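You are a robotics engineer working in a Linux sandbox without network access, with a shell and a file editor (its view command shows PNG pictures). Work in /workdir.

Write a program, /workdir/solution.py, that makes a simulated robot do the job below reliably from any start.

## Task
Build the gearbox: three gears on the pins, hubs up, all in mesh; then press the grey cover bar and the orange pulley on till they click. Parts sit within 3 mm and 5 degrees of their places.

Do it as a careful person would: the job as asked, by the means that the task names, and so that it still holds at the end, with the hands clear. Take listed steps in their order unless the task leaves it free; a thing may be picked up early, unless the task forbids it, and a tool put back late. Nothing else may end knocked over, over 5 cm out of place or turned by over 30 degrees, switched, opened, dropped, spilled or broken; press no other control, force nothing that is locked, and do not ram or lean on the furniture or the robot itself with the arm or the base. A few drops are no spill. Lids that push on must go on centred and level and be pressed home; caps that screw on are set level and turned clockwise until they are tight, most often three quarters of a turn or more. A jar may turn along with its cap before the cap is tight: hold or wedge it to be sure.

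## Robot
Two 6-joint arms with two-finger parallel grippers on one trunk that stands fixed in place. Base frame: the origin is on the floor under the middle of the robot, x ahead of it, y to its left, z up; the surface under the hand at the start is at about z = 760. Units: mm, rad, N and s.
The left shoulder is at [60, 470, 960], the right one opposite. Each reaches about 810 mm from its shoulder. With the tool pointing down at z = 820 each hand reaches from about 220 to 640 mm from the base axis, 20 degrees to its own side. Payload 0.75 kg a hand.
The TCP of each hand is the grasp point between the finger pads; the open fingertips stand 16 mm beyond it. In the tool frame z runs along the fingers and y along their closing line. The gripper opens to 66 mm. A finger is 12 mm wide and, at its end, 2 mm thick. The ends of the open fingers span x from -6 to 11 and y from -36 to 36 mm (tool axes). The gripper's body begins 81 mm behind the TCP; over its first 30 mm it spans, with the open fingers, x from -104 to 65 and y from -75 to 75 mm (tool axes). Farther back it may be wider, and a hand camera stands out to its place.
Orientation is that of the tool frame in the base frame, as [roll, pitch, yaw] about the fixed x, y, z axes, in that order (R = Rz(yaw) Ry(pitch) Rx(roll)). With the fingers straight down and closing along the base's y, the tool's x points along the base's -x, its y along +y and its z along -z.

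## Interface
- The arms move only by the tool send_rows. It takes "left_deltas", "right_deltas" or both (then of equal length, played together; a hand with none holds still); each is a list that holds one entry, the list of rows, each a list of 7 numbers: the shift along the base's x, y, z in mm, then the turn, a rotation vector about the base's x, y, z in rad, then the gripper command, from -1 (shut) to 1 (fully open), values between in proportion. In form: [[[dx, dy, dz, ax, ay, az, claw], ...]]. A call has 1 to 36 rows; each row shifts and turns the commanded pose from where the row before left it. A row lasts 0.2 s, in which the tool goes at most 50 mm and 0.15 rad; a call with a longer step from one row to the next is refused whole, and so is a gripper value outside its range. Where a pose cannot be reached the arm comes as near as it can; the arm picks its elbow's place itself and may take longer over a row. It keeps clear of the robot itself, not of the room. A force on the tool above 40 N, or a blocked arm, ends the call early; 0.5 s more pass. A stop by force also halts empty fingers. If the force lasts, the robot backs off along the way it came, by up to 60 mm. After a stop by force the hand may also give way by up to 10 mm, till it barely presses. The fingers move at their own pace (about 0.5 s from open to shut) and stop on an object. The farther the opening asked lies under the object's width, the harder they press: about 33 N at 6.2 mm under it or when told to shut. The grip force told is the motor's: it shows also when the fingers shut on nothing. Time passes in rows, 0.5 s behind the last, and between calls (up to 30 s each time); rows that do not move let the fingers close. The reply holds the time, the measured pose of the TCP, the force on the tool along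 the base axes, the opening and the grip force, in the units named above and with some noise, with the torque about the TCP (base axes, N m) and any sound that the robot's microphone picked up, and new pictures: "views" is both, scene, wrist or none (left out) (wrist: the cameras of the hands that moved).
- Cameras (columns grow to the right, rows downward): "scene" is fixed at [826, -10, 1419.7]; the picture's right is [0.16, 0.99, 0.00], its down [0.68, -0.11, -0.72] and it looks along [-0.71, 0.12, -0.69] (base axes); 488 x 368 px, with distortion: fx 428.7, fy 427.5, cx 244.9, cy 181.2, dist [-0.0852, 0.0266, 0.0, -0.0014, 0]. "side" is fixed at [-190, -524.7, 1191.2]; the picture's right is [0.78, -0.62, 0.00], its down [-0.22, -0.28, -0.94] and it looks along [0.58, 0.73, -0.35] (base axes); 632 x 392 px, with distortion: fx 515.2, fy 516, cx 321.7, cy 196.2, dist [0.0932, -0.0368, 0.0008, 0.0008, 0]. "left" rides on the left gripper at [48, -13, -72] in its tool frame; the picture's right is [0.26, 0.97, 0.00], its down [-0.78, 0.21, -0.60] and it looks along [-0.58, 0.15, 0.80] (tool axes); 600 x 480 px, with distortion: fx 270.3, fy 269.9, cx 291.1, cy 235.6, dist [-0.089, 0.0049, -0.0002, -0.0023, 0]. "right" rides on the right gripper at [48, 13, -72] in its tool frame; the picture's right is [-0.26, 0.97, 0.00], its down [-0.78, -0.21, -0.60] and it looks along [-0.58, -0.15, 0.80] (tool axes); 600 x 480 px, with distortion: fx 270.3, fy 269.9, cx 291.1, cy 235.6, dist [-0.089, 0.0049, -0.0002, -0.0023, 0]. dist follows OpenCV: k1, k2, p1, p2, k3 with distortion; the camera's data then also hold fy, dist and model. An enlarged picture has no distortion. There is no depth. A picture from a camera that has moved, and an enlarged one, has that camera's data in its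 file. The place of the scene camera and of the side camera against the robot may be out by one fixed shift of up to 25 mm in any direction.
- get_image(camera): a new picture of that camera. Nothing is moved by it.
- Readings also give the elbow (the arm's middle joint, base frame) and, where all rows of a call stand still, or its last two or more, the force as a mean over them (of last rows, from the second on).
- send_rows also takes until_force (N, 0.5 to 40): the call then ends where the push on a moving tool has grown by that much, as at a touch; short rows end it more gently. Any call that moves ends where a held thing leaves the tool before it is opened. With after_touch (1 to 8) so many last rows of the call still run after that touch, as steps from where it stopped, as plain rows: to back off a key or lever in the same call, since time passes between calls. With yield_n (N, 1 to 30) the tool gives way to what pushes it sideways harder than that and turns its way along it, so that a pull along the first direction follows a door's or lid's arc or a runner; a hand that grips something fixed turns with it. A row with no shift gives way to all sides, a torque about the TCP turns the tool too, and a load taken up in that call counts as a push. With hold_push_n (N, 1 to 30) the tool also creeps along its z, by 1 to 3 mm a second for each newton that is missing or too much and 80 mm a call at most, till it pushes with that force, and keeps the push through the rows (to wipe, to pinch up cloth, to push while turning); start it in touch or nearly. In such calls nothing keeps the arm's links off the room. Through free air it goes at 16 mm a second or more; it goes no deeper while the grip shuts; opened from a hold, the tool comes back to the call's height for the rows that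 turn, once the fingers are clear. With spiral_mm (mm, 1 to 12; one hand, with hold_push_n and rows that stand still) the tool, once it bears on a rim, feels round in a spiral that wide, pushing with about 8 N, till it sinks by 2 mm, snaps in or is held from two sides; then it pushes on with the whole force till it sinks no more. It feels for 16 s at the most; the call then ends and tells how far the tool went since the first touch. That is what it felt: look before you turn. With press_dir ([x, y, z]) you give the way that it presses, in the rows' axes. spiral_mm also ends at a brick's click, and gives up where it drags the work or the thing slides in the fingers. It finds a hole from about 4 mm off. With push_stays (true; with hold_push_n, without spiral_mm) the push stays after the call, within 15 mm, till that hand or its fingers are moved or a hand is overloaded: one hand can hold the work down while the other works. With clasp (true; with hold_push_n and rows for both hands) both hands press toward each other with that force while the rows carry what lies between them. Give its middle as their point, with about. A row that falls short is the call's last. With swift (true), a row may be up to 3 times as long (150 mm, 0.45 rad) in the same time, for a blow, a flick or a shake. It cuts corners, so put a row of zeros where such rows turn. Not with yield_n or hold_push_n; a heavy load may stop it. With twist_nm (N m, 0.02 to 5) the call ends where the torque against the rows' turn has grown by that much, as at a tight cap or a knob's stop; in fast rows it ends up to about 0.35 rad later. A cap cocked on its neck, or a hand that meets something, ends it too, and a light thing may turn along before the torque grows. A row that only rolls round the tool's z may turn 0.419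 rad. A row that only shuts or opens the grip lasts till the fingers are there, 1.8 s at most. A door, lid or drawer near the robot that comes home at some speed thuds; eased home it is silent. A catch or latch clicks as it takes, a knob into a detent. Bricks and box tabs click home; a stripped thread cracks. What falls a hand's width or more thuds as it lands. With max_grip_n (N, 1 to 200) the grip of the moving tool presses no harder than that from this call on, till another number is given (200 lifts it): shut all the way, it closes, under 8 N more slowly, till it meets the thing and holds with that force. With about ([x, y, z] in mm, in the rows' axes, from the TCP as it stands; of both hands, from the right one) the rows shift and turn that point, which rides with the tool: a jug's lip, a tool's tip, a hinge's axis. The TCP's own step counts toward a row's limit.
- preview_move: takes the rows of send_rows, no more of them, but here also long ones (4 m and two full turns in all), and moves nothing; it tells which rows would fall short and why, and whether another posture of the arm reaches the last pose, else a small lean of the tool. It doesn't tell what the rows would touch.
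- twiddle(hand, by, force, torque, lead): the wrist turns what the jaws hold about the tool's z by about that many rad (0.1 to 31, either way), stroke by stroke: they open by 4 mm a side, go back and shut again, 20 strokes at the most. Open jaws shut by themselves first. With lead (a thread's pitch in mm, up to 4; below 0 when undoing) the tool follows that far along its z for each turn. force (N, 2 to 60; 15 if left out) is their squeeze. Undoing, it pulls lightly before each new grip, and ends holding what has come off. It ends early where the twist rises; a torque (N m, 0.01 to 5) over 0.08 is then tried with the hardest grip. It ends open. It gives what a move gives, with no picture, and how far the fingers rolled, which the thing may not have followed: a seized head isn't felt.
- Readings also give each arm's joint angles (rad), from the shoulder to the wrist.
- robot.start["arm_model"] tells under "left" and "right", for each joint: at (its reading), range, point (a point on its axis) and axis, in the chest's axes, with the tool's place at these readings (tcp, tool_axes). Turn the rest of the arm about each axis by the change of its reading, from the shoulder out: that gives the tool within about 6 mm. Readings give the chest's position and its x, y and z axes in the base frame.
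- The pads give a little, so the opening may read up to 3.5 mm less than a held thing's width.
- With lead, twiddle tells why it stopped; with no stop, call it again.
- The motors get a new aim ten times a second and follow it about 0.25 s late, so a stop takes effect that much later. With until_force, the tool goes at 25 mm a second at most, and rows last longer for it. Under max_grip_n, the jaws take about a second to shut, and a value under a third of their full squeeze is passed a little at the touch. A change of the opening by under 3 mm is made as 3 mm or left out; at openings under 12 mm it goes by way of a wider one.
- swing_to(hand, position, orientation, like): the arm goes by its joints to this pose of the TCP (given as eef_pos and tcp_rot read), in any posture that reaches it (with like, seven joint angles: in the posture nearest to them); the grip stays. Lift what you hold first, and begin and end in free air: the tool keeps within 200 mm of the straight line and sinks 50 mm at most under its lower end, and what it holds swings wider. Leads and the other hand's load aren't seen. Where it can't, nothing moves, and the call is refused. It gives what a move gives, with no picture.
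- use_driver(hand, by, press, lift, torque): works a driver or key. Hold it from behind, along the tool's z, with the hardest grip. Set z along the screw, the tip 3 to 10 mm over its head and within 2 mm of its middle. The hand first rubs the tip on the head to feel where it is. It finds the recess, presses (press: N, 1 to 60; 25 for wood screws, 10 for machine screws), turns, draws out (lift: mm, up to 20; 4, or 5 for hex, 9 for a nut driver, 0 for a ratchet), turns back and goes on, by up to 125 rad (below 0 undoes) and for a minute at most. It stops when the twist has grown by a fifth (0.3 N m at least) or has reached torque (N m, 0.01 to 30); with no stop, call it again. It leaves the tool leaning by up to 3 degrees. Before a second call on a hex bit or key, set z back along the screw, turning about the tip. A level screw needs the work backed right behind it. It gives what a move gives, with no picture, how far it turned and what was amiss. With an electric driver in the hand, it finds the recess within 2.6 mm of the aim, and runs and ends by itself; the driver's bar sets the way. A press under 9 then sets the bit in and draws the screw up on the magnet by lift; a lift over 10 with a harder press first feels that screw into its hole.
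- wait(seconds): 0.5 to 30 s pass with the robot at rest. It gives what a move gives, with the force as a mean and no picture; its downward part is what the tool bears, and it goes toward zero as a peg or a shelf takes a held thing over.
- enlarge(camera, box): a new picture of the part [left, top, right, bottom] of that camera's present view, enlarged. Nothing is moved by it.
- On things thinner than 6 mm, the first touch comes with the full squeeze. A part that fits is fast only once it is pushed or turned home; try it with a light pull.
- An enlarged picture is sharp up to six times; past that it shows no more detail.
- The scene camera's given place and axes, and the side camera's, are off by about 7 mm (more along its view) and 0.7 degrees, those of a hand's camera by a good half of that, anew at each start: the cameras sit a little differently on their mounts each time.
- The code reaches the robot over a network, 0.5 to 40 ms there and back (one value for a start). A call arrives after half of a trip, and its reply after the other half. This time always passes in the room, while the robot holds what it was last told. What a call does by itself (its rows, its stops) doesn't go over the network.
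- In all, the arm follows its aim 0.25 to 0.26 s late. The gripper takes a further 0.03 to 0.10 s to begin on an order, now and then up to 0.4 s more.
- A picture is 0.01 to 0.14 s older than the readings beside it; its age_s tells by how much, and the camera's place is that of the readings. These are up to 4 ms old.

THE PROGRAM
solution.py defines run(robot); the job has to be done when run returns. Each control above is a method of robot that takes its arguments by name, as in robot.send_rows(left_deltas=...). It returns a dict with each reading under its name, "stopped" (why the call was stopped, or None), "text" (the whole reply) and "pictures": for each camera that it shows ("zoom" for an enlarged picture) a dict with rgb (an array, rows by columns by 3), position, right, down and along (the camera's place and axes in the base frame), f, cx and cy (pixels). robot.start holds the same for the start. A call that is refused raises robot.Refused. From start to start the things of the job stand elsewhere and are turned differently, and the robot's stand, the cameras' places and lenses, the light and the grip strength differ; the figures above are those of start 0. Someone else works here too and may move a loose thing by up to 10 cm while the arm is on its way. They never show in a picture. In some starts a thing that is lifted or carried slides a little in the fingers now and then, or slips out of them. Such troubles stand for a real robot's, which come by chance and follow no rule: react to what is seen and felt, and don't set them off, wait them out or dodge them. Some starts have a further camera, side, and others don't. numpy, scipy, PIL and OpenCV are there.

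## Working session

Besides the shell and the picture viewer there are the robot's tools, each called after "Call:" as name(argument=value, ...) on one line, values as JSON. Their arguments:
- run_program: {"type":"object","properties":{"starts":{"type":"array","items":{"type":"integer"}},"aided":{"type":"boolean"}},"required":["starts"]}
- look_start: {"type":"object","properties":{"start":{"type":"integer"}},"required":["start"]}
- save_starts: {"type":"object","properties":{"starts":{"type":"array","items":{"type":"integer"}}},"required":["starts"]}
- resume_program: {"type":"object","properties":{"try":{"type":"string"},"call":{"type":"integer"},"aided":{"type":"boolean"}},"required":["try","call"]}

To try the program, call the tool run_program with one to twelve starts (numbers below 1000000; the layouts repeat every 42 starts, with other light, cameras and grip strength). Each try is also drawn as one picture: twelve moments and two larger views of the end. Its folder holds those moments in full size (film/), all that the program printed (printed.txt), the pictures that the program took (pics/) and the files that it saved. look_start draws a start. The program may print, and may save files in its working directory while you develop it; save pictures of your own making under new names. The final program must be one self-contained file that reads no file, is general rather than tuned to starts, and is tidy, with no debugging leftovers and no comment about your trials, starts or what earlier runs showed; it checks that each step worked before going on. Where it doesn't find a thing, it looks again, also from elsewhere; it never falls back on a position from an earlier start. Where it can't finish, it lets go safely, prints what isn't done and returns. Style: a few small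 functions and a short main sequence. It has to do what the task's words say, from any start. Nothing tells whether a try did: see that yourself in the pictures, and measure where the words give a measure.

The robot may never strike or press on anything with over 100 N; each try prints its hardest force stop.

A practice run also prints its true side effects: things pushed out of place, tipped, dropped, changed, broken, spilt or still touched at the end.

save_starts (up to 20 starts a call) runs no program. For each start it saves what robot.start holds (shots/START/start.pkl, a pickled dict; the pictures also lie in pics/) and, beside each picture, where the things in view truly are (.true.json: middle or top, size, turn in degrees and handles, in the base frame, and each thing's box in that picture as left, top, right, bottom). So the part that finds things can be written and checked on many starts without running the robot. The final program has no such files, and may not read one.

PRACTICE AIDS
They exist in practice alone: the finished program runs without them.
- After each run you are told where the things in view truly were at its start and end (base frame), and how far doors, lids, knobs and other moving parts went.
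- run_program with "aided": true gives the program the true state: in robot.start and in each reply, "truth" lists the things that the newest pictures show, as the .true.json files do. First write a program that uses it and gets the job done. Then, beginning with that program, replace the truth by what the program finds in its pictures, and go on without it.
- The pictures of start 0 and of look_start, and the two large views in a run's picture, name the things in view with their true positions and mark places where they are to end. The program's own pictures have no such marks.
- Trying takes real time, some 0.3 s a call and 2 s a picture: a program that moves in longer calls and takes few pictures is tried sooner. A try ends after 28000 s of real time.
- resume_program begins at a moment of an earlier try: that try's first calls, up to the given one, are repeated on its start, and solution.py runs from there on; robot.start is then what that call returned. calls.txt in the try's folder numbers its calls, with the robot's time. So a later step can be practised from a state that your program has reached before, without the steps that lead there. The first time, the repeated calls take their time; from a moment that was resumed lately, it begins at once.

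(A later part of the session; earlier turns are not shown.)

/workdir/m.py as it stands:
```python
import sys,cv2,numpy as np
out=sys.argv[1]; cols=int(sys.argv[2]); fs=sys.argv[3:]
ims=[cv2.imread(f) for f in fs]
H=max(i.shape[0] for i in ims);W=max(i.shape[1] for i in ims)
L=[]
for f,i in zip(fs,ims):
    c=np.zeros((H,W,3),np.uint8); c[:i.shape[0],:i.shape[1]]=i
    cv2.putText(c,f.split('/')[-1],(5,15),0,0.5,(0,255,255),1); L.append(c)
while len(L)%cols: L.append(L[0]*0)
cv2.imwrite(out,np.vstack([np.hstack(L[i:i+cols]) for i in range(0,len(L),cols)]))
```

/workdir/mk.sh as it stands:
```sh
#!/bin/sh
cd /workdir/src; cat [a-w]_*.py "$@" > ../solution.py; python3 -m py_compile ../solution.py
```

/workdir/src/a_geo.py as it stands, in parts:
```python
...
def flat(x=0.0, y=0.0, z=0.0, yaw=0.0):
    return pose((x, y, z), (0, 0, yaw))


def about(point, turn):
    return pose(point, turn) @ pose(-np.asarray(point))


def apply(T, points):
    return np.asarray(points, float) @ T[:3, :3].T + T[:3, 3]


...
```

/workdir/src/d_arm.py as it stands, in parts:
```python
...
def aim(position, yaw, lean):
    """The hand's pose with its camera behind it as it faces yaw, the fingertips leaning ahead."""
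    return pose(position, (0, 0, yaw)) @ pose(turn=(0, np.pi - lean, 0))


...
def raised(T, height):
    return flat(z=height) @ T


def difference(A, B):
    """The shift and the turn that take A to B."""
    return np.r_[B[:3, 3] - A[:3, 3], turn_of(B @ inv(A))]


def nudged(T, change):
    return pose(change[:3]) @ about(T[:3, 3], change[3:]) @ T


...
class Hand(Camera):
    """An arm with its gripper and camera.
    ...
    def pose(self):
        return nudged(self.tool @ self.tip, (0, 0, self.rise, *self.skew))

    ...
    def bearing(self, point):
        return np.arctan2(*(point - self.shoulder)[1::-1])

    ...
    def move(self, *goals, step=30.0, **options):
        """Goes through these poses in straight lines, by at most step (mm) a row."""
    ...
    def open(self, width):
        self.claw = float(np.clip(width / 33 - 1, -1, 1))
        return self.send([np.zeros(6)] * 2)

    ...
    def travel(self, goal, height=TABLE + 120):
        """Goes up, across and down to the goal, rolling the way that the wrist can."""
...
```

```bash
cd /workdir && head -90 runs/014_start0/printed.txt | cut -c1-170
```

```text
fingers 0.9772727272727273 [ 7.79 -0.5  13.87]
seen white gear 0.73 1.0 [ 281.18 -150.52  760.14] [-0.66  1.06 42.44]
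25 1.0    err [ -3.41   1.58 -31.53] [-1.25 -0.16 -0.06] [-0.6  1.6  2.3]
8 1.0    err [-2.22  1.6  -9.05] [ 0.01 -0.22 -0.02] [0.1 1.1 2.2]
0 0.99    err [ 0.32 -2.01  0.24] [-0.08 -0.06 -0.26] [0.7 1.8 1.5]
shut 11.9 32.8 stopped=None | 
held 0.8636363636363636 [-0.57 -0.13  0.2 ] [-0.11  0.09  0.19] 11.9
base 0.6629834254143646 [348.48  -2.43 757.93] [  -0.81    0.48 -104.91]
above  #6 q 0.80 0.65 dB 1.1 slid 0.3 rel [-6.4  1.1 36.7] [-1.4 -0. ] yaw 150.8 F [ -7.5 -10.5  -0.4]
hover  #8 q 0.73 0.65 dB 0.7 slid 0.0 rel [ 0.4 -2.  33.1] [-0.7  0.4] yaw 150.1 F [0.9 1.8 1.8]
hover  #10 q 0.76 0.65 dB 0.1 slid 0.1 rel [-0.5  1.8 32.3] [-0.  0.] yaw 150.9 F [3.5 4.5 1.7]
land   #12 q 0.75 0.66 dB 0.3 slid 0.0 rel [ 1.   0.7 32.1] [0.2 0. ] yaw 150.9 F [2.4 3.8 6.7]
land   #14 q 0.77 0.62 dB 0.3 slid 0.1 rel [-0.6  0.2 27.7] [ 0.1 -0.2] yaw 150.8 F [3.5 6.7 1.3]
down8  #16 q 0.78 0.63 dB 0.1 slid 0.1 rel [-0.2  0.  11.6] [ 0.4 -0.2] yaw 150.8 F [1.  2.4 2.6]
down0  #18 q 0.75 0.74 dB 0.4 slid 0.2 rel [-0.5  0.2  4.7] [ 0.6 -0.3] yaw 150.9 F [1.1 2.5 2.3]
down-3 #20 q 0.78 0.78 dB 0.1 slid 0.1 rel [-0.4  0.1  1.8] [ 0.6 -0.2] yaw 150.9 F [2.3 3.5 2.7]
stopped=None | 
placed 0.9318181818181818 [-0.59 -2.61  1.71] [  0.15  -0.   151.58]
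fingers 0.7411764705882353 [ 7.92 -3.46  8.79]
seen red gear 0.81 0.94 [406.4  178.31 764.44] [ 2.23 -1.35 42.31]
25 0.85    err [  2.59   3.11 -24.68] [ 0.59  0.55 -0.06] [-3.1  3.1  0.8]
8 0.68    err [-1.77  1.38 -9.72] [ 0.04 -0.21  0.05] [-1.2  2.2  2.5]
0 0.65    err [ 0.75 -1.25  1.53] [-0.2   0.26  0.06] [-4.2  4.6  2.8]
0 0.68    err [-3.82 -3.63 -3.25] [ 0.26 -0.61 -0.18] [-0.8  1.4  2. ]
shut 11.9 32.6 stopped=None | 
held 0.510989010989011 [ 0.35 -1.45  0.16] [-0.7  -0.26 -0.29] 11.9
base 0.3 [341.44   4.22 763.89] [ 11.24  13.43 -98.85]
above  #30 q 0.17 0.80 dB 7.3 slid 0.1 rel [ 7.1  2.1 40.1] [-1.5  2.1] yaw 120.0 F [-2.5  5.9  0.8]
hover  #32 q 0.27 0.81 dB 4.6 slid 0.0 rel [-9.2  1.7 27.7] [-2.9 -1. ] yaw 115.4 F [  7.3 -11.4   0.5]
hover  #34 q 0.31 0.79 dB 3.1 slid 0.0 rel [ 1.3  0.6 46.4] [-0.6  0.6] yaw 118.1 F [-2.5  6.4 -0.4]
land   #36 q 0.29 0.20 dB 1.5 slid 10.3 rel [ 8.8 -4.1 28.8] [ 2.5 -0.4] yaw 123.9 F [  6.  -12.1  12.3]
land   #38 q 0.30 0.12 dB 9.9 slid 5.8 rel [ 18.8 -12.2  25.9] [-1.8 -1.6] yaw 129.8 F [ 4.3 -8.6  9. ]
land   #40 q 0.19 0.13 dB 2.1 slid 6.5 rel [ 0.5 11.6 12.8] [1.1 3.7] yaw 134.5 F [ 4.5 -6.1 10.5]
down8  #42 q 0.19 0.09 dB 7.4 slid 5.6 rel [-3.1 14.1 10.2] [1.6 2.7] yaw 138.7 F [ 2.7 -5.7 16.7]
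down0  #44 q 0.20 0.12 dB 4.6 slid 0.9 rel [ 2.5 11.1  8.1] [2.5 4.8] yaw 139.3 F [-5.6 11.3 25.8]
down-3 #46 q 0.22 0.12 dB 6.9 slid 0.5 rel [-3.8 14.2 12.2] [0.  0.9] yaw 139.1 F [-0.4 -2.4 30.7]
stopped=None | 
placed 0.11219512195121951 [-22.53   4.7   -0.22] [  0.2    2.29 141.77]
fingers 0.9318181818181818 [ 7.88 -3.46  8.59]
seen blue gear 0.58 0.22 [406.23 254.75 781.79] [   3.37   -4.76 -177.48]
25 0.13    err [  5.39   3.54 -21.97] [-1.49  2.64  1.25] [-1.5  1.9  1.5]
8 0.15    err [-3.45 -0.77 -3.22] [-1.12 -3.96 -1.  ] [-1.1  1.4  7.6]
0 0.21    err [-3.46 -1.26  1.19] [1.26 3.34 0.73] [-6.9  5.6 13.9]
0 0.19    err [-1.84 -1.97 -1.06] [-2.39 -0.86  0.33] [0.8 0.5 2.5]
shut 12.2 33.1 stopped=None | 
held 0.35858585858585856 [-0.94  1.34 -5.77] [-2.36 -2.26  3.1 ] 10.3
base 0.19424460431654678 [341.1  -37.91 769.07] [ -0.07 -12.78 -91.77]
above  #56 q 0.11 0.84 dB 5.9 slid 5.1 rel [10.2  1.6 30.1] [-1.5  2.4] yaw -104.9 F [ 1.1 -1.4  2.5]
hover  #58 q 0.12 0.85 dB 3.5 slid 0.0 rel [-1.8  4.6 14. ] [-5.3  0.9] yaw -106.0 F [ 1.1 -2.5  2.3]
hover  #60 q 0.14 0.80 dB 15.4 slid 0.0 rel [-2.6 11.9  4.4] [ 2.8 -3.9] yaw -107.5 F [ 0.4 -1.   3.1]
land   #62 q 0.15 0.71 dB 12.1 slid 0.0 rel [  1.7 -15.4  45.9] [0.5 4.8] yaw -107.9 F [ 2.8 -8.7  1.8]
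land   #64 q 0.15 0.73 dB 1.3 slid 0.0 rel [-6.5  8.9 30.2] [-0.7  3.8] yaw -107.8 F [ 3.6 -7.3  0.9]
land   #66 q 0.11 0.84 dB 2.1 slid 0.0 rel [-1.3  3.6 33.4] [-1.4 -0.3] yaw -108.5 F [ 1.4 -2.4  3. ]
land   #68 q 0.12 0.80 dB 1.5 slid 0.0 rel [ 2.7  0.3 33.3] [1.2 0.7] yaw -109.5 F [ 1.1 -1.4  2.1]
land   #70 q 0.12 0.80 dB 5.7 slid 0.0 rel [ 1.7 -5.9 37.8] [-0.   0.4] yaw -110.0 F [ 2.9 -5.6  1. ]
land   #72 q 0.13 0.81 dB 11.5 slid 0.0 rel [ 7.7 -2.  48.8] [-0.3 -0.7] yaw -106.1 F [ 1.8 -3.3  1.3]
land   #74 q 0.19 0.73 dB 13.1 slid 0.0 rel [-0.8 -1.4 35.6] [-3.5  2.6] yaw -111.4 F [ 1.8 -2.9  1. ]
land   #76 q 0.28 0.70 dB 10.6 slid 0.0 rel [ 4.3  2.1 35.9] [ 0.4 -4.5] yaw -110.9 F [ 0.9 -3.   2.9]
land   #78 q 0.19 0.63 dB 12.9 slid 0.0 rel [-0.2 -0.2 38.7] [-2.5 -3.2] yaw -111.5 F [ 1.4 -2.5  1.7]
land   #80 q 0.23 0.56 dB 2.4 slid 0.0 rel [-9.4  7.1 39.1] [1.6 2.9] yaw -111.6 F [-1.   0.6  2.3]
land   #82 q 0.27 0.56 dB 10.4 slid 0.0 rel [-9.6  6.9 37.3] [1.3 3.4] yaw -115.8 F [ 0.8 -2.   2.4]
land   #84 q 0.28 0.53 dB 6.2 slid 0.0 rel [-3.4 -2.4 32.4] [-0.  -4.4] yaw -118.0 F [0.1 0.2 3.1]
land   #86 q 0.29 0.57 dB 9.0 slid 0.0 rel [  1.2 -18.   55.7] [ 2.  -4.6] yaw -120.0 F [-3.  7.  0.]
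land   #88 q 0.23 0.53 dB 2.7 slid 0.0 rel [-0.9 11.  -2.6] [2.9 0.2] yaw -122.0 F [  3.9 -10.1  -0.1]
down8  #90 q 0.19 0.55 dB 2.5 slid 0.0 rel [-1.4  7.  -2.6] [-1.   0.8] yaw -120.2 F [  6.6 -15.4  -2.7]
down0  #92 q 0.24 0.54 dB 0.7 slid 0.0 rel [-0.6  4.7 -1.6] [0.1 2.7] yaw -121.1 F [-7.3 13.   0.3]
down-3 #94 q 0.25 0.58 dB 1.3 slid 0.0 rel [ 0.1  5.1 -9.1] [1.2 3.5] yaw -119.0 F [  5.1 -13.5  -1.1]
stopped=None | 
placed 0.09931506849315068 [  7.68   4.48 -16.47] [  -3.48   -1.68 -119.47]
fingers 0.7045454545454546 [ 7.83 -0.5  13.98]
seen cover bar 0.55 0.98 [258.23  68.08 760.08] [  0.37   0.02 -88.64]
25 0.88    err [ -2.38   2.53 -27.82] [-0.62  0.45 -0.09] [0.1 2.3 1.7]
8 0.87    err [ 0.38 -0.69 -8.04] [-0.05  0.38 -0.01] [-0.9 -1.7  3.1]
0 0.11    err [-0.4  -0.26  1.67] [-0.45  0.27 -1.78] [-0.5 -2.1  3.5]
0 0.12    err [-0.08 -0.7   0.13] [ 0.19 -0.52 -0.45] [-0.1  0.1  2. ]
shut 23.2 33.6 stopped=None | 
held 0.9097222222222222 [-1.71  0.1  -0.66] [-0.06  0.27  0.9 ] 23.2
base 0.0 [325.53   2.33 760.  ] [  0.    -0.01 -77.13]
above  #104 q 0.00 0.83 dB 16.2 slid 0.1 rel [ 3.3  7.4 34.4] [ 1.  -0.9] yaw 0.2 F [ -5.6 -10.   -0.3]
hover  #106 q 0.00 0.84 dB 0.0 slid 0.0 rel [ 0.9 -0.7 27.4] [-0.1 -0.3] yaw 0.1 F [0.  0.4 3.3]
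hover  #108 q 0.00 0.82 dB 0.3 slid 0.0 rel [-0.8  0.  25.4] [-0.3  0.1] yaw 0.3 F [1.5 2.  2. ]
land   #110 q 0.16 0.83 dB 22.1 slid 0.1 rel [18.5 15.7  5.8] [ 0.7 -0.2] yaw -1.9 F [-0.1 -0.8  8.5]
down0  #112 q 0.14 0.85 dB 26.1 slid 0.0 rel [36.7 35.6  8.5] [ 0.  -0.2] yaw -0.1 F [-3.4 -0.5 10.6]
down-4 #114 q 0.14 0.81 dB 4.1 slid 0.2 rel [41.5 39.3  8.1] [ 1.9 -0.9] yaw 0.6 F [ 0.6  0.5 15.4]
down-8 #116 q 0.15 0.86 dB 30.1 slid 0.0 rel [61.4 63.9  6.8] [ 1.5 -1. ] yaw 1.9 F [ -5.7 -10.7  16.7]
down-12 #118 q 0.16 0.82 dB 7.7 slid 0.0 rel [68.1 70.3 -0.9] [ 2.6 -1.3] yaw 1.4 F [ 0.6 -0.1 19.2]
stopped=None | 
placed 0.075 [-92.37   0.68 -23.24] [0.2  3.   1.73]
fingers 0.8409090909090909 [ 7.77 -0.5  13.94]
seen pulley 0.77 0.94 [ 430.87 -126.48  754.43] [ 1.07 -0.86 88.96]
```

View /workdir/runs/014_start0/film.png

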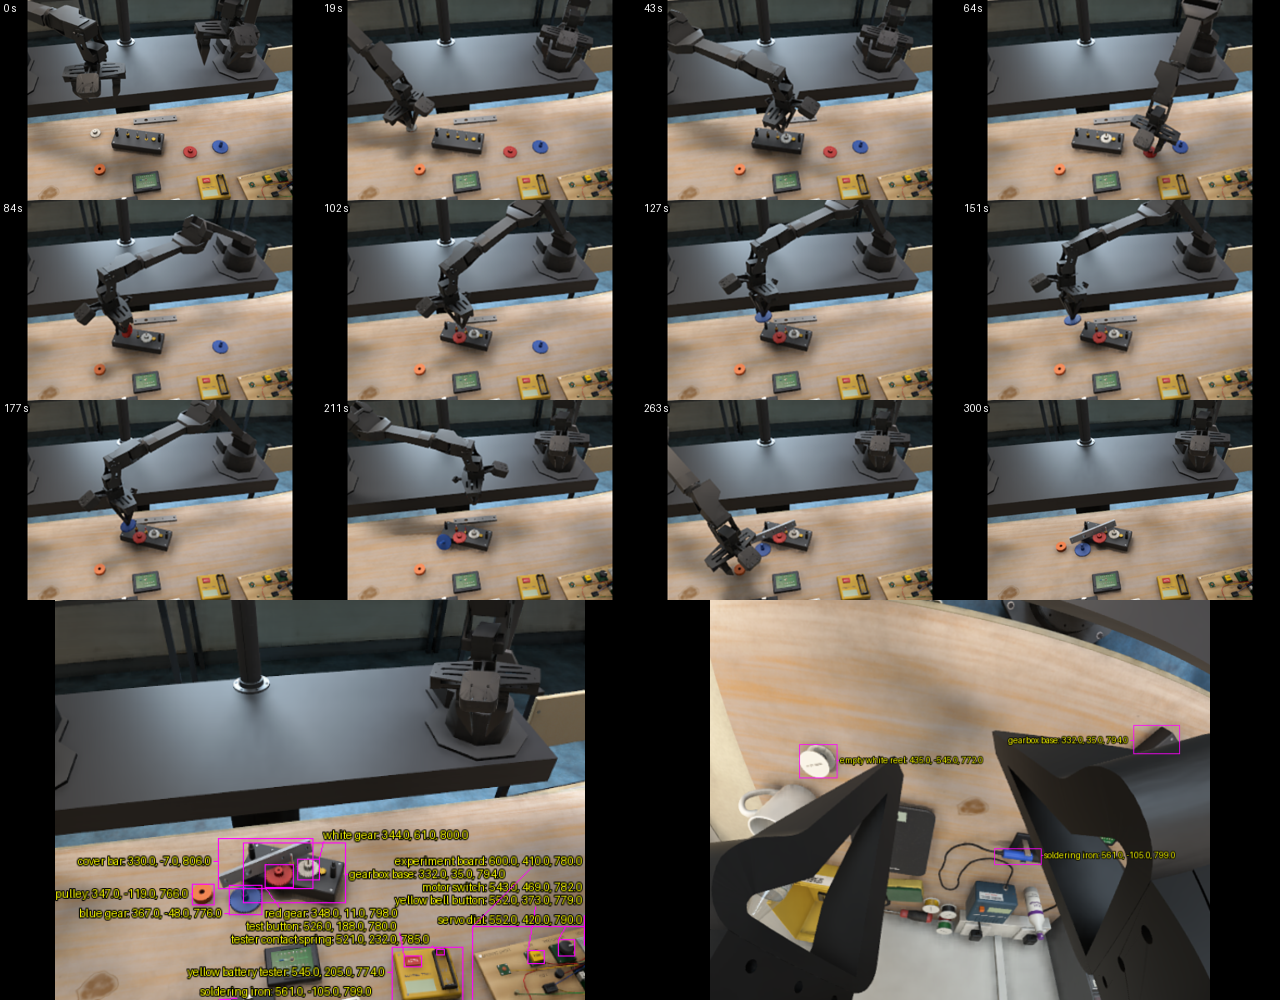

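```bash
cd /workdir && cat > mv.sh <<'EOF'
#!/bin/sh
# mv.sh run cols scale n...
d=$(ls -d runs/$1*|head -1);c=$2;s=$3;shift 3;f=""
for n in "$@"; do f="$f $d/d$(printf %03d $n).jpg"; done
python3 m.py v/a.png $c $f && python3 -c "
import cv2;i=cv2.imread('v/a.png');cv2.imwrite('v/a.png',cv2.resize(i,None,fx=$s,fy=$s,interpolation=cv2.INTER_AREA))"
EOF
chmod +x mv.sh; ./mv.sh 014 3 .7 23 25 28 29 49 50 97 99 100
```

```text
(no output)
```

View /workdir/v/a.png

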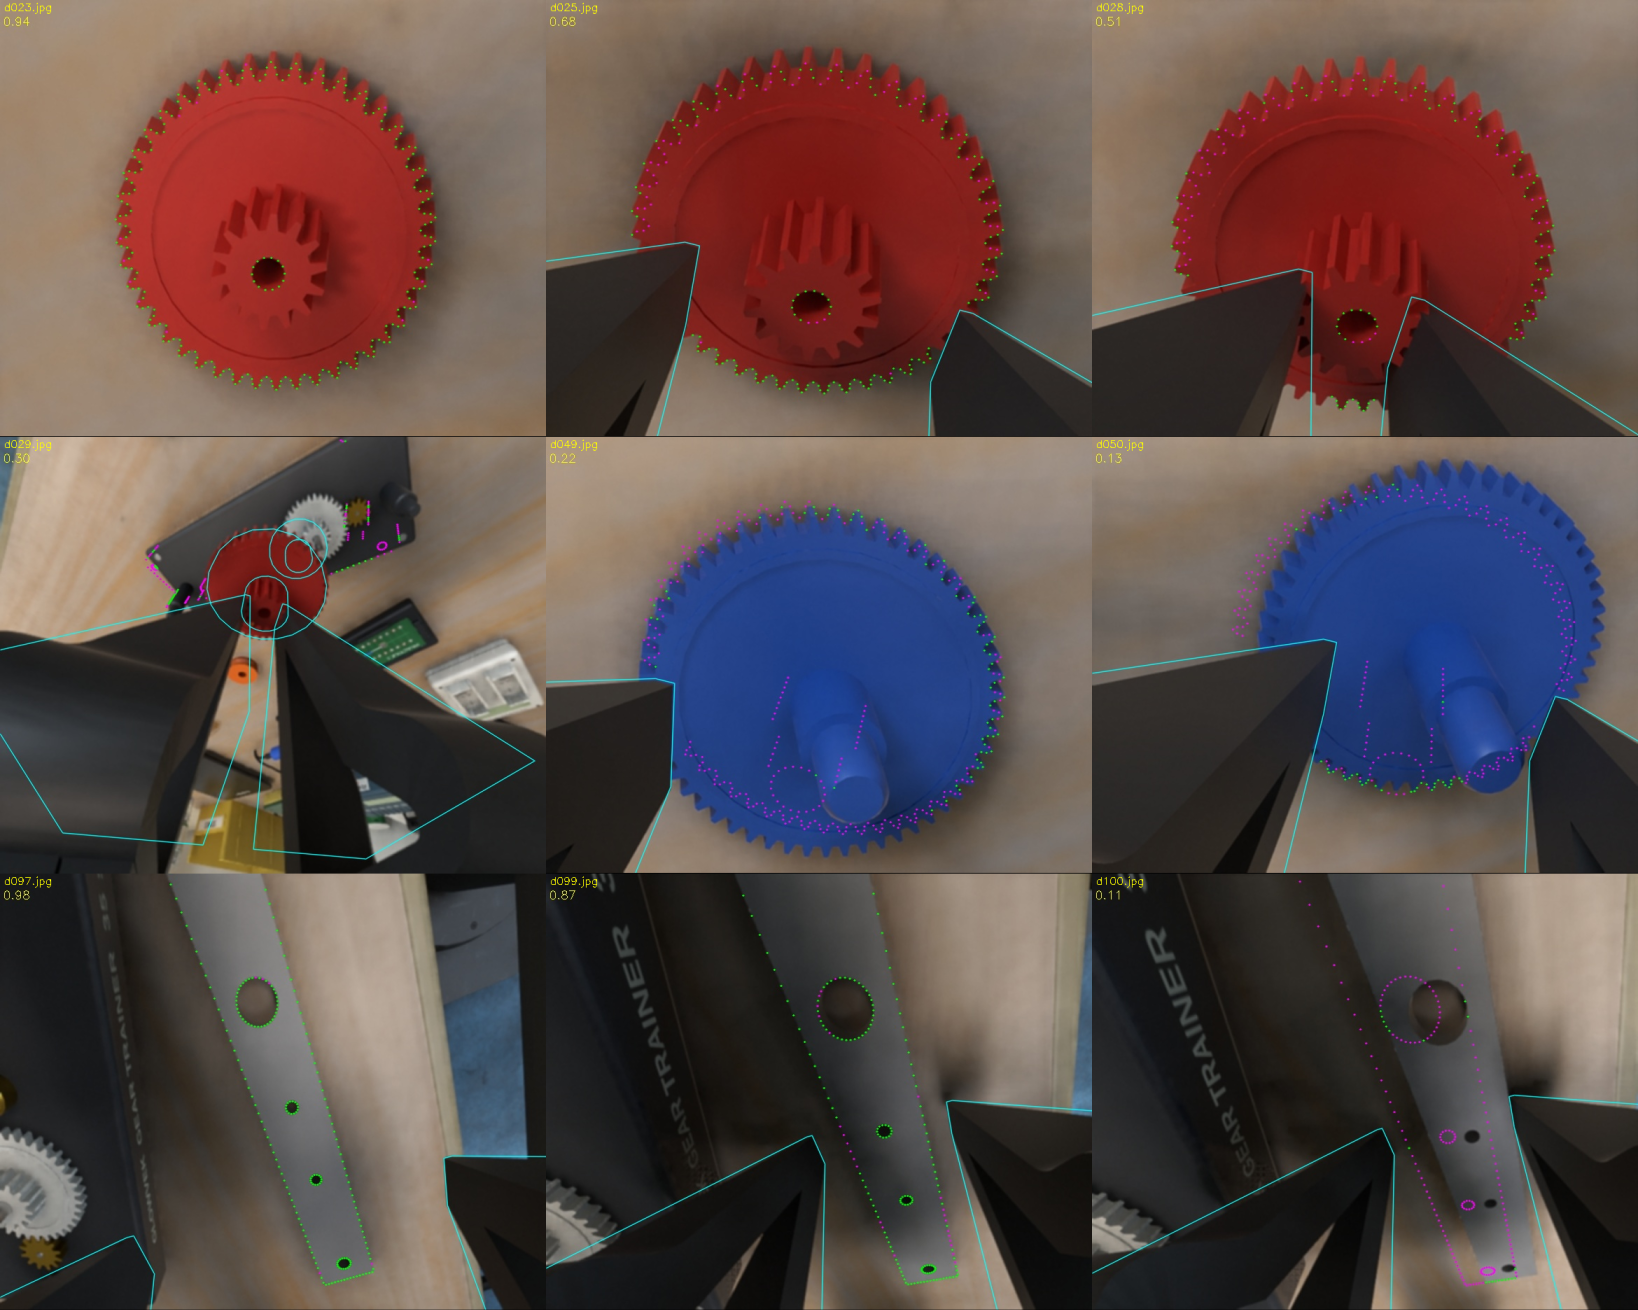

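```bash
cd /workdir && ./mv.sh 014 2 1 20 22; ls runs/014_start0/pics | head -70 | tr '\n' ' '
```

```text
000_left.json 000_left.png 000_right.json 000_right.png 000_scene.json 000_scene.png 000_side.json 000_side.png 004_zoom.json 004_zoom.png 005_right.json 005_right.png 006_zoom.json 006_zoom.png 009_zoom.json 009_zoom.png 012_zoom.json 012_zoom.png 014_zoom.json 014_zoom.png 018_zoom.json 018_zoom.png 020_right.json 020_right.png 022_zoom.json 022_zoom.png 023_zoom.json 023_zoom.png 026_zoom.json 026_zoom.png 027_zoom.json 027_zoom.png 029_zoom.json 029_zoom.png 030_zoom.json 030_zoom.png 033_zoom.json 033_zoom.png 034_zoom.json 034_zoom.png 037_zoom.json 037_zoom.png 038_zoom.json 038_zoom.png 041_zoom.json 041_zoom.png 042_zoom.json 042_zoom.png 044_zoom.json 044_zoom.png 045_zoom.json 045_zoom.png 047_zoom.json 047_zoom.png 048_zoom.json 048_zoom.png 053_zoom.json 053_zoom.png 057_zoom.json 057_zoom.png 058_left.json 058_left.png 059_zoom.json 059_zoom.png 063_zoom.json 063_zoom.png 065_zoom.json 065_zoom.png 068_zoom.json 068_zoom.png 
```

View /workdir/v/a.png

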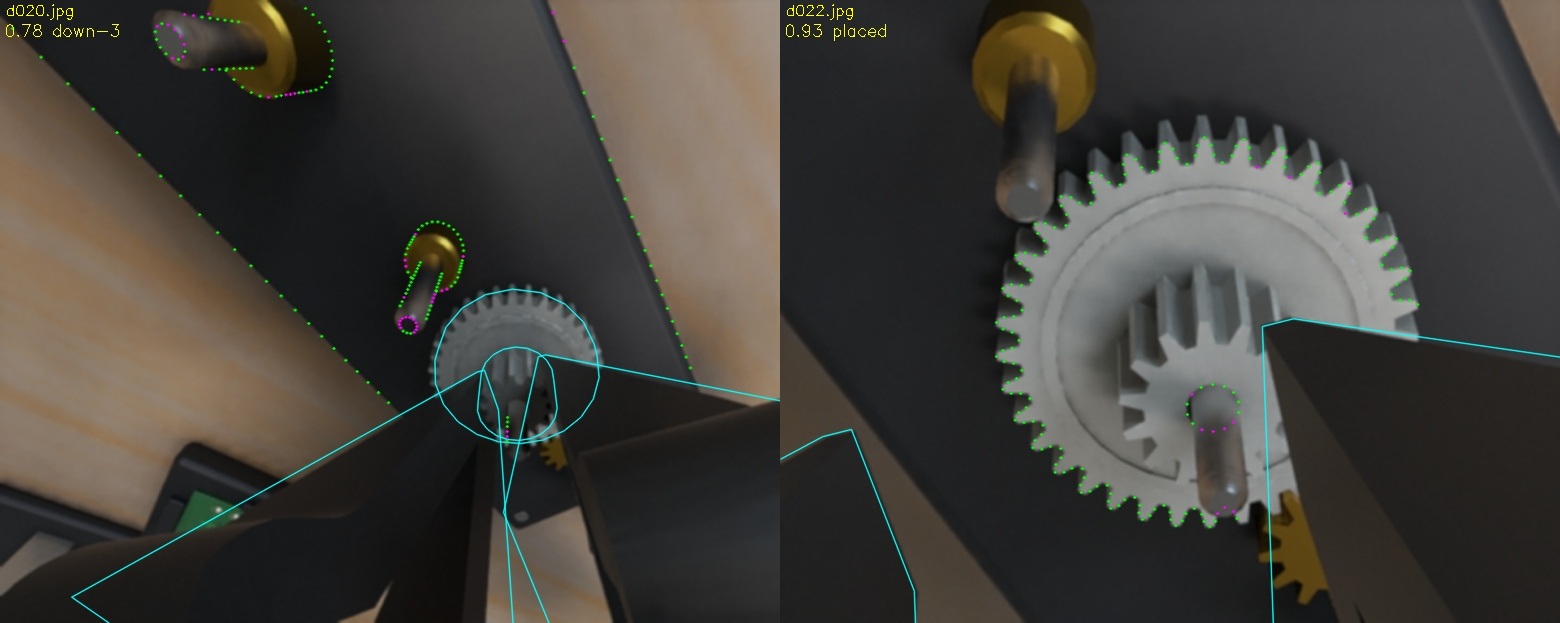

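```bash
cd /workdir && python3 -c "
import cv2,numpy as np
a=cv2.imread('runs/014_start0/d097.jpg');print(a.shape)
a=cv2.resize(a[380:600,0:220],None,fx=3.5,fy=3.5,interpolation=cv2.INTER_CUBIC)
b=cv2.imread('runs/014_start0/pics/'+sorted(__import__('os').listdir('runs/014_start0/pics'))[0].replace('json','png'))
import glob
f=sorted(glob.glob('runs/014_start0/pics/*_left.png'));print(f)
b=cv2.imread(f[2]);b=cv2.resize(b[20:140,290:410],(770,770),interpolation=cv2.INTER_CUBIC)
cv2.imwrite('v/a.png',np.hstack([a,b]))
"
```

```text
(623, 780, 3)
['runs/014_start0/pics/000_left.png', 'runs/014_start0/pics/058_left.png', 'runs/014_start0/pics/076_left.png', 'runs/014_start0/pics/118_left.png', 'runs/014_start0/pics/137_left.png']
```

View /workdir/v/a.png

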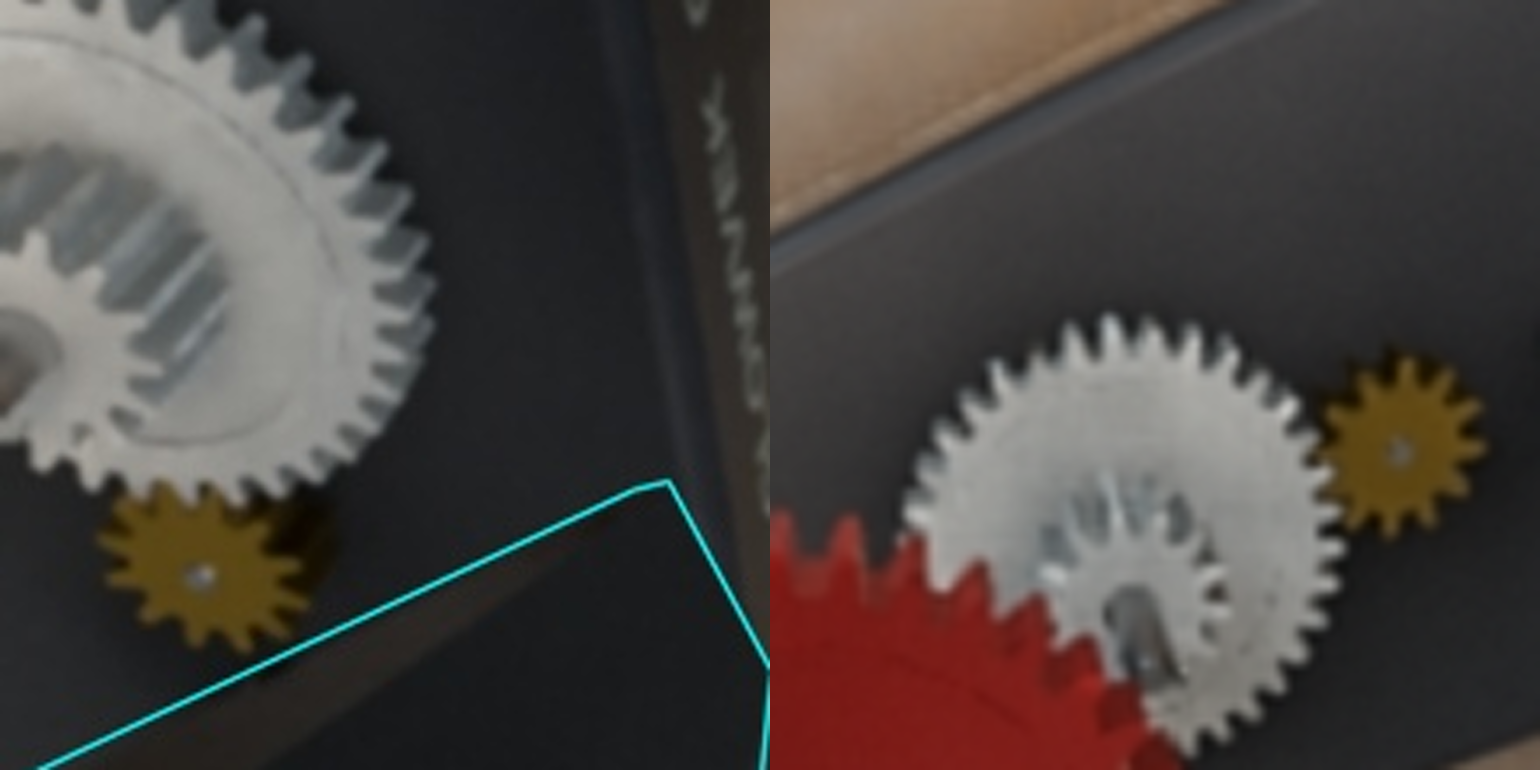

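```bash
cd /workdir && df -h . | tail -1 && cat > src/x_exp5.py <<'EOF'
def lerp(A,B,n):return [nudged(A,difference(A,B)*k/n) for k in range(1,n+1)]
def recipe(hand,G,name):
    b=hand.bearing(G[:3,3]);u=np.array([np.cos(b),np.sin(b),0])
    def side(T,a,r,w):
        T=about(hand.shoulder,(0,0,a))@pose(u*r)@T
        return about(apply(T,(0,0,-216)),w*np.array([-u[0],-u[1],-1]))@T
    O=raised(G,20)
    if name=='cur':A=side(O,.025,0,.03);return [O,O,A,A,O,O]+lerp(O,G,5)
    if name=='in':A=side(O,.025,-14,.03);return [O,O,A,A,O,O]+lerp(O,G,5)
    if name=='out':A=side(O,.025,14,.03);return [O,O,A,A,O,O]+lerp(O,G,5)
    if name=='inslow':A=side(O,.025,-14,.03);return [O,O,A,A]+lerp(A,O,8)+lerp(O,G,5)
    if name=='inmid':A=side(O,.035,-18,.03);return [O,O,A,A]+lerp(A,O,3)+lerp(O,G,3)
    if name=='diag':A=side(O,.025,-14,.03);return [O,O,A,A]+lerp(A,G,3)
    if name=='diagslow':A=side(O,.025,-14,.03);return [O,O,A,A]+lerp(A,G,12)
    if name=='none':return [O,O]+lerp(O,G,5)
    if name=='dither':return [O,O]+[side(O,.025*s,-14*s,.03*s) for s in(1,-.8,.65,-.5,.4,-.3,.2,-.1)]+[O]+lerp(O,G,5)
    if name=='shake':return [O,O]+[side(T,.012*s,-7*s,.015*s) for s,T in zip((1.5,-1.3,1.1,-1,.9,-.8,.7,-.6,.5,0),lerp(O,G,10))]
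def run(robot):
    rng=np.random.default_rng(0);out={}
    L,R=Hand(robot,'left'),Hand(robot,'right')
    L.travel(aim((260,350,980),-.5,0))
    for hand,p,lean in((R,(430,-130,825),.1),(R,(490,20,825),.4),(L,(460,90,825),.1)):
        if hand is L:R.travel(aim((260,-350,980),.5,0))
        p=np.array(p,float);b=hand.bearing(p);G=aim(p,b,lean);hand.travel(G)
        for name in('cur','in','out','inslow','inmid','diag','diagslow','none','dither','shake'):
            E=[]
            for i in range(11):
                g=nudged(G,np.r_[rng.uniform(-1.5,1.5,2),0,0,0,rng.uniform(-.01,.01)]);hand.move(*recipe(hand,g,name))
                d=difference(g,hand.pose);Rb=flat(yaw=-b)[:3,:3];E.append(np.r_[Rb@d[:3],np.degrees(Rb@d[3:])])
            E=np.array(E[1:]);out[hand.name,lean,name]=E
            print(f'{hand.name[0]} {lean} {name:9s}',E.mean(0).round(1),E.std(0).round(2))
    pickle.dump(out,open('out.pkl','wb'))
EOF
./mk.sh x_dbg.py x_exp5.py
```

```text
/dev/vda        252G  1.9G   80G   3% /
```

Call:
run_program(starts=[0], aided=true)

```text
start 0: the program ran to its end; ended at 978 s after 335 calls; force stops 0; side effects: none; picture: runs/015_start0/film.png
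truly, at the start (base frame, mm): gearbox base middle [349.0, 6.0, 794.0], turned -108.0 degrees; white gear middle [283.0, -140.0, 768.0], turned 37.0 degrees; red gear middle [411.0, 170.0, 768.0], turned 39.0 degrees; blue gear middle [408.0, 276.0, 776.0], turned 179.0 degrees; cover bar middle [255.0, 77.0, 764.0], turned -92.0 degrees; pulley middle [433.0, -122.0, 766.0], turned 89.0 degrees; green practice board middle [495.0, 15.0, 774.0], turned -90.0 degrees; steel board holder middle [495.0, 15.0, 767.0], turned -90.0 degrees; soldering iron middle [561.0, -105.0, 799.0], turned -90.0 degrees; soldering iron rest middle [560.0, -90.0, 783.0], turned -90.0 degrees; tester contact spring middle [521.0, 232.0, 785.0], slid to -0.0 (shut 0.0, open 2.0); first bay contact spring middle [576.0, 80.0, 791.0], slid to -0.0 (shut 0.0, open 2.0); test button middle [526.0, 188.0, 780.0], slid to -0.0 (shut 0.0, open 2.0); yellow battery tester middle [545.0, 205.0, 774.0], turned -94.0 degrees; white battery charger middle [620.0, 65.0, 777.0], turned -88.0 degrees; yellow bell button middle [552.0, 373.0, 779.0], slid to -0.0 (shut 0.0, open 2.0)
truly, at the end (base frame, mm): gearbox base middle [349.0, 6.0, 794.0], turned -108.0 degrees; white gear middle [283.0, -140.0, 768.0], turned 37.0 degrees; red gear middle [411.0, 170.0, 768.0], turned 39.0 degrees; blue gear middle [408.0, 276.0, 776.0], turned 179.0 degrees; cover bar middle [255.0, 77.0, 764.0], turned -92.0 degrees; pulley middle [433.0, -122.0, 766.0], turned 89.0 degrees; green practice board middle [495.0, 15.0, 774.0], turned -90.0 degrees; steel board holder middle [495.0, 15.0, 767.0], turned -90.0 degrees; first bay contact spring middle [576.0, 80.0, 791.0], slid to -0.0 (shut 0.0, open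 2.0); test button middle [526.0, 188.0, 780.0], slid to -0.0 (shut 0.0, open 2.0); yellow battery tester middle [545.0, 205.0, 774.0], turned -94.0 degrees; tester contact spring middle [521.0, 232.0, 785.0], slid to -0.0 (shut 0.0, open 2.0); white battery charger middle [620.0, 65.0, 777.0], turned -88.0 degrees; soldering iron rest middle [560.0, -90.0, 783.0], turned -90.0 degrees; soldering iron middle [561.0, -105.0, 799.0], turned -90.0 degrees; red AA cell middle [720.0, 155.0, 771.0], turned -87.0 degrees
truly, parts that move: tester contact spring slides from 0 (shut) to 2 (open) mm: -0 at the start, -0 to -0 on the way, -0 at the end; first bay contact spring slides from 0 (shut) to 2 (open) mm: -0 at the start, -0 to -0 on the way, -0 at the end; test button slides from 0 (shut) to 2 (open) mm: -0 at the start, -0 to -0 on the way, -0 at the end; yellow bell button slides from 0 (shut) to 2 (open) mm: -0 at the start, -0 to -0 on the way, -0 at the end; servo dial turns from 0 (shut) to 180 (open) degrees: 0 at the start, 0 to 0 on the way, 0 at the end; soldering switch slides from 0 (shut) to 12 (open) mm: 0 at the start, 0 to 0 on the way, 0 at the end; spray head slides from 0 (shut) to 5 (open) mm: -0 at the start, -0 to -0 on the way, -0 at the end; motor switch slides from 0 (shut) to 12 (open) mm: 0 at the start, 0 to 0 on the way, 0 at the end
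r 0.1 cur       [ 0.   2.3  5.7  1.  -0.2  0. ] [0.93 0.68 0.59 0.11 0.07 0.16]
r 0.1 in        [-0.8  2.   5.5  1.1 -0.   0. ] [0.88 1.22 0.84 0.11 0.12 0.11]
r 0.1 out       [ 0.1  1.9  6.   1.1 -0.2 -0. ] [0.54 0.79 0.93 0.09 0.12 0.12]
r 0.1 inslow    [ 0.5  1.9  6.3  0.9 -0.2  0.2] [0.57 0.29 0.75 0.09 0.09 0.14]
r 0.1 inmid     [ 0.8  1.8  5.9  0.9 -0.3  0.3] [0.93 0.8  0.63 0.17 0.15 0.17]
r 0.1 diag      [-4.2  1.1  1.9  0.8  0.4  0.3] [0.45 0.7  0.84 0.1  0.1  0.1 ]
r 0.1 diagslow  [-1.5  2.8 -0.3  1.2  0.6 -0. ] [1.14 1.09 1.09 0.23 0.07 0.21]
r 0.1 none      [ 6.2  2.3  3.4  1.6 -0.5 -0.1] [0.86 0.83 0.59 0.08 0.08 0.24]
r 0.1 dither    [ 6.2  1.7  4.3  1.6 -0.5 -0.3] [0.79 0.95 0.66 0.09 0.14 0.16]
r 0.1 shake     [ 3.7  1.3  1.5  1.6 -0.1 -0.3] [1.2  0.86 1.68 0.05 0.19 0.15]
r 0.4 cur       [ 5.4  2.8 -1.6  1.7 -0.1  0.1] [0.9  0.64 2.66 0.11 0.18 0.11]
r 0.4 in        [ 4.8  2.8 -0.2  1.6  0.   0.1] [1.23 0.94 2.37 0.13 0.3  0.15]
r 0.4 out       [ 4.1  2.3 -7.5  1.7  0.5  0.1] [1.15 1.55 3.21 0.13 0.28 0.1 ]
r 0.4 inslow    [ 5.8  5.   1.9  1.5 -0.1  0.4] [0.62 0.86 0.82 0.08 0.16 0.14]
r 0.4 inmid     [5.2 5.2 1.4 1.5 0.  0.5] [0.34 1.01 1.53 0.08 0.12 0.16]
r 0.4 diag      [ 0.7  5.8 -5.3  1.4  0.9  0.4] [0.47 0.79 0.63 0.12 0.08 0.08]
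r 0.4 diagslow  [ 4.6  8.3 -7.5  1.7  0.9  0.2] [1.91 0.67 1.16 0.21 0.12 0.16]
r 0.4 none      [ 9.3  6.5 -7.4  2.   0.5 -0.1] [1.12 1.06 3.51 0.11 0.32 0.18]
r 0.4 dither    [ 9.8  6.5 -3.5  2.   0.1 -0.2] [0.75 0.98 1.37 0.1  0.11 0.12]
r 0.4 shake     [  5.5   7.7 -12.7   1.9   1.1  -0.1] [1.37 1.25 3.63 0.15 0.3  0.13]
l 0.1 cur       [-1.8  1.8  0.3 -0.8 -0.1  0. ] [0.79 0.47 0.82 0.06 0.13 0.14]
l 0.1 in        [-1.7  1.9  1.  -0.8 -0.2  0.2] [0.57 0.86 0.37 0.13 0.12 0.09]
l 0.1 out       [-2.5  1.6 -1.5 -0.8  0.1  0.1] [0.66 0.76 1.6  0.05 0.14 0.1 ]
l 0.1 inslow    [-3.8  4.2  2.  -1.1 -0.3  0.4] [0.94 0.86 0.8  0.14 0.14 0.14]
l 0.1 inmid     [-5.3  5.5  2.5 -1.  -0.3  0.4] [1.17 0.92 1.08 0.09 0.2  0.1 ]
l 0.1 diag      [-10.4   7.6  -2.9  -1.1   0.7   0.3] [1.21 0.8  0.93 0.1  0.07 0.08]
l 0.1 diagslow  [-10.1  11.8  -4.8  -1.3   0.5   0.1] [0.83 1.64 0.73 0.16 0.18 0.23]
l 0.1 none      [-5.4 12.2 -1.9 -1.2 -0.5 -0.1] [0.67 0.81 0.93 0.07 0.12 0.16]
l 0.1 dither    [-4.8 11.3  0.1 -1.1 -0.6 -0.1] [0.45 1.11 0.55 0.07 0.13 0.11]
l 0.1 shake     [-7.  10.6 -2.6 -1.3 -0.1 -0.3] [1.11 0.71 1.17 0.1  0.2  0.16]
```

```bash
cd /workdir && python3 -c "
import pickle,numpy as np
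np.set_printoptions(suppress=True,linewidth=220,precision=1)
o=pickle.load(open('runs/015_start0/out.pkl','rb'))
for k,E in o.items():print(k[0][0],k[1],f'{k[2]:9s}',E[:,0],E[:,1],(np.diff(E[:,:2],axis=0).std(0)/2**.5).round(2).tolist())
"
```

```text
r 0.1 cur       [-0.7  1.1 -0.4 -1.  -1.1 -0.6 -0.3  0.8  1.5  1. ] [2.6 3.1 1.6 1.9 3.1 1.1 2.6 2.3 1.9 3.3] [0.67, 0.83]
r 0.1 in        [ 0.8 -0.1 -0.8 -2.3 -0.  -0.6 -0.5 -0.7 -2.  -1.4] [ 1.2  3.   1.6  2.8  3.3  0.1  3.  -0.1  3.1  2.3] [0.77, 1.61]
r 0.1 out       [-0.3 -1.   0.2  0.9 -0.3  0.7  0.1  0.2 -0.4  0.5] [2.7 1.  2.  2.5 1.5 2.3 3.3 0.5 1.4 1.7] [0.58, 0.92]
r 0.1 inslow    [-0.6  0.6  0.2 -0.2  0.8  0.1  0.7  0.9  0.7  1.5] [1.7 2.4 2.  1.8 2.1 2.1 1.5 1.5 2.  1.5] [0.46, 0.29]
r 0.1 inmid     [ 2.8 -0.2  1.   0.3  1.7  0.4  1.6 -0.1  0.9 -0.2] [2.9 0.7 3.4 1.8 1.5 1.3 2.  0.9 2.3 1.4] [1.06, 1.02]
r 0.1 diag      [-4.5 -3.2 -3.8 -4.5 -4.7 -3.8 -4.3 -4.6 -4.5 -4.1] [0.7 1.9 1.6 2.2 0.4 1.9 0.6 0.  1.2 0.6] [0.46, 0.76]
r 0.1 diagslow  [-3.4 -3.  -1.6 -1.5 -1.5 -1.8 -2.  -0.3  0.2  0.1] [0.9 2.1 1.6 2.  2.6 3.5 3.8 3.2 4.1 4.4] [0.47, 0.39]
r 0.1 none      [6.1 5.8 4.7 5.6 6.4 6.2 8.1 7.  6.2 5.8] [1.7 3.7 1.3 2.5 2.  3.5 3.1 1.4 1.9 1.8] [0.69, 0.98]
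r 0.1 dither    [6.4 6.  4.9 5.9 7.3 5.  5.9 7.3 6.5 6.7] [0.8 1.9 2.5 1.3 3.3 2.2 2.3 0.3 0.4 2.2] [0.87, 0.95]
r 0.1 shake     [4.  4.3 2.3 3.4 3.3 2.2 5.9 4.4 5.1 2.2] [ 2.5  2.   0.4  1.5  0.4 -0.1  2.5  0.8  1.7  1.3] [1.31, 0.94]
r 0.4 cur       [5.2 6.3 5.2 5.2 4.7 5.1 3.9 5.1 7.4 5.8] [2.2 2.4 3.5 3.9 2.5 2.4 2.1 3.  3.7 2.1] [0.87, 0.62]
r 0.4 in        [4.5 5.7 3.5 5.4 5.7 2.8 5.8 2.9 6.1 5.8] [1.9 3.  3.4 3.4 2.8 1.  2.3 1.8 3.9 4. ] [1.6, 0.77]
r 0.4 out       [4.  3.5 2.8 5.8 5.4 3.2 5.5 5.2 2.8 3.1] [ 0.2  3.1  3.5  2.2  2.7  3.8  0.9 -0.   1.4  4.9] [1.19, 1.35]
r 0.4 inslow    [5.6 6.8 6.3 6.4 5.4 5.2 6.2 5.8 5.5 4.6] [3.8 4.5 4.3 4.6 4.3 5.5 4.6 5.3 6.2 6.6] [0.51, 0.42]
r 0.4 inmid     [5.2 5.1 5.1 5.2 4.9 5.  5.3 6.1 4.9 4.8] [5.2 5.4 6.2 3.7 5.1 6.6 4.2 5.8 3.6 6.3] [0.35, 1.31]
r 0.4 diag      [1.  0.4 0.2 0.1 1.3 0.5 1.6 0.7 0.6 0.6] [5.2 5.7 4.4 7.1 6.6 6.3 5.9 5.4 6.2 5. ] [0.51, 0.85]
r 0.4 diagslow  [1.9 2.  2.7 4.2 4.1 5.  6.4 6.3 6.2 7.6] [7.3 7.8 8.8 7.3 8.4 8.7 9.6 8.4 8.2 8.5] [0.46, 0.62]
r 0.4 none      [ 8.9  9.7 10.2  8.6  9.4 11.5  7.6  8.4  8.2 10.5] [6.4 4.2 5.5 7.  8.2 7.1 6.6 7.2 7.2 5.6] [1.26, 0.89]
r 0.4 dither    [ 9.4 10.3 10.6  9.9 10.5  9.1  8.4  9.4 11.1  9.6] [5.8 7.5 6.7 6.3 6.3 5.3 7.4 5.  6.3 8.3] [0.74, 1.07]
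r 0.4 shake     [5.5 3.2 4.2 8.2 4.8 5.7 5.8 6.6 4.5 6.8] [9.4 6.5 6.7 9.8 9.2 7.6 6.4 6.4 7.2 7.5] [1.57, 1.12]
l 0.1 cur       [-1.8 -1.1 -1.1 -2.3 -1.6 -1.2 -1.8 -1.3 -3.9 -2.2] [2.2 2.5 2.2 1.6 0.8 1.8 2.2 1.4 1.8 1.9] [0.83, 0.41]
l 0.1 in        [-3.  -1.8 -0.6 -1.4 -2.1 -1.6 -1.4 -1.6 -1.5 -1.6] [3.  2.6 1.4 1.6 1.7 1.7 0.5 0.6 2.9 2.6] [0.47, 0.69]
l 0.1 out       [-3.6 -1.5 -2.  -1.8 -2.7 -2.6 -2.7 -2.9 -1.9 -3.5] [ 1.6  1.4  1.7  1.8 -0.   3.2  1.1  1.4  1.5  1.8] [0.69, 1.03]
l 0.1 inslow    [-2.9 -2.3 -3.5 -3.8 -4.8 -2.7 -4.  -4.3 -4.4 -5.6] [3.  2.8 3.4 4.2 3.9 4.3 4.9 4.8 5.4 5.2] [0.71, 0.3]
l 0.1 inmid     [-5.6 -5.3 -5.6 -4.3 -8.2 -4.7 -3.6 -5.  -4.6 -5.7] [4.6 5.1 6.5 6.4 5.9 5.9 3.6 4.9 6.7 5.6] [1.38, 0.88]
l 0.1 diag      [-11.4 -10.6 -12.7 -10.7  -9.7 -11.6  -9.8  -9.3  -8.3 -10. ] [7.1 6.8 7.4 7.  6.6 7.7 8.8 7.4 9.2 8. ] [1.09, 0.72]
l 0.1 diagslow  [-11.  -10.4  -8.8 -11.2 -10.  -11.3  -9.   -9.8  -9.6  -9.7] [ 9.  10.4 10.1 11.8 12.1 11.  13.7 12.6 14.2 13.5] [0.99, 0.94]
l 0.1 none      [-5.7 -5.3 -6.6 -6.2 -5.2 -5.6 -6.  -4.4 -4.9 -4.6] [10.7 12.6 11.3 12.2 13.4 11.4 11.8 12.3 12.8 13.1] [0.57, 0.8]
l 0.1 dither    [-4.7 -5.8 -5.1 -4.7 -4.5 -4.4 -4.4 -4.3 -4.7 -5.4] [12.1 12.5 10.6 12.2  8.6 10.7 12.2 11.7 11.8 11. ] [0.36, 1.22]
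l 0.1 shake     [-7.8 -8.8 -7.5 -7.1 -6.9 -7.2 -6.1 -6.6 -7.2 -4.4] [10.  11.4 11.4 11.1 11.3  9.8 10.7  9.1 10.5 10.4] [0.8, 0.71]
```

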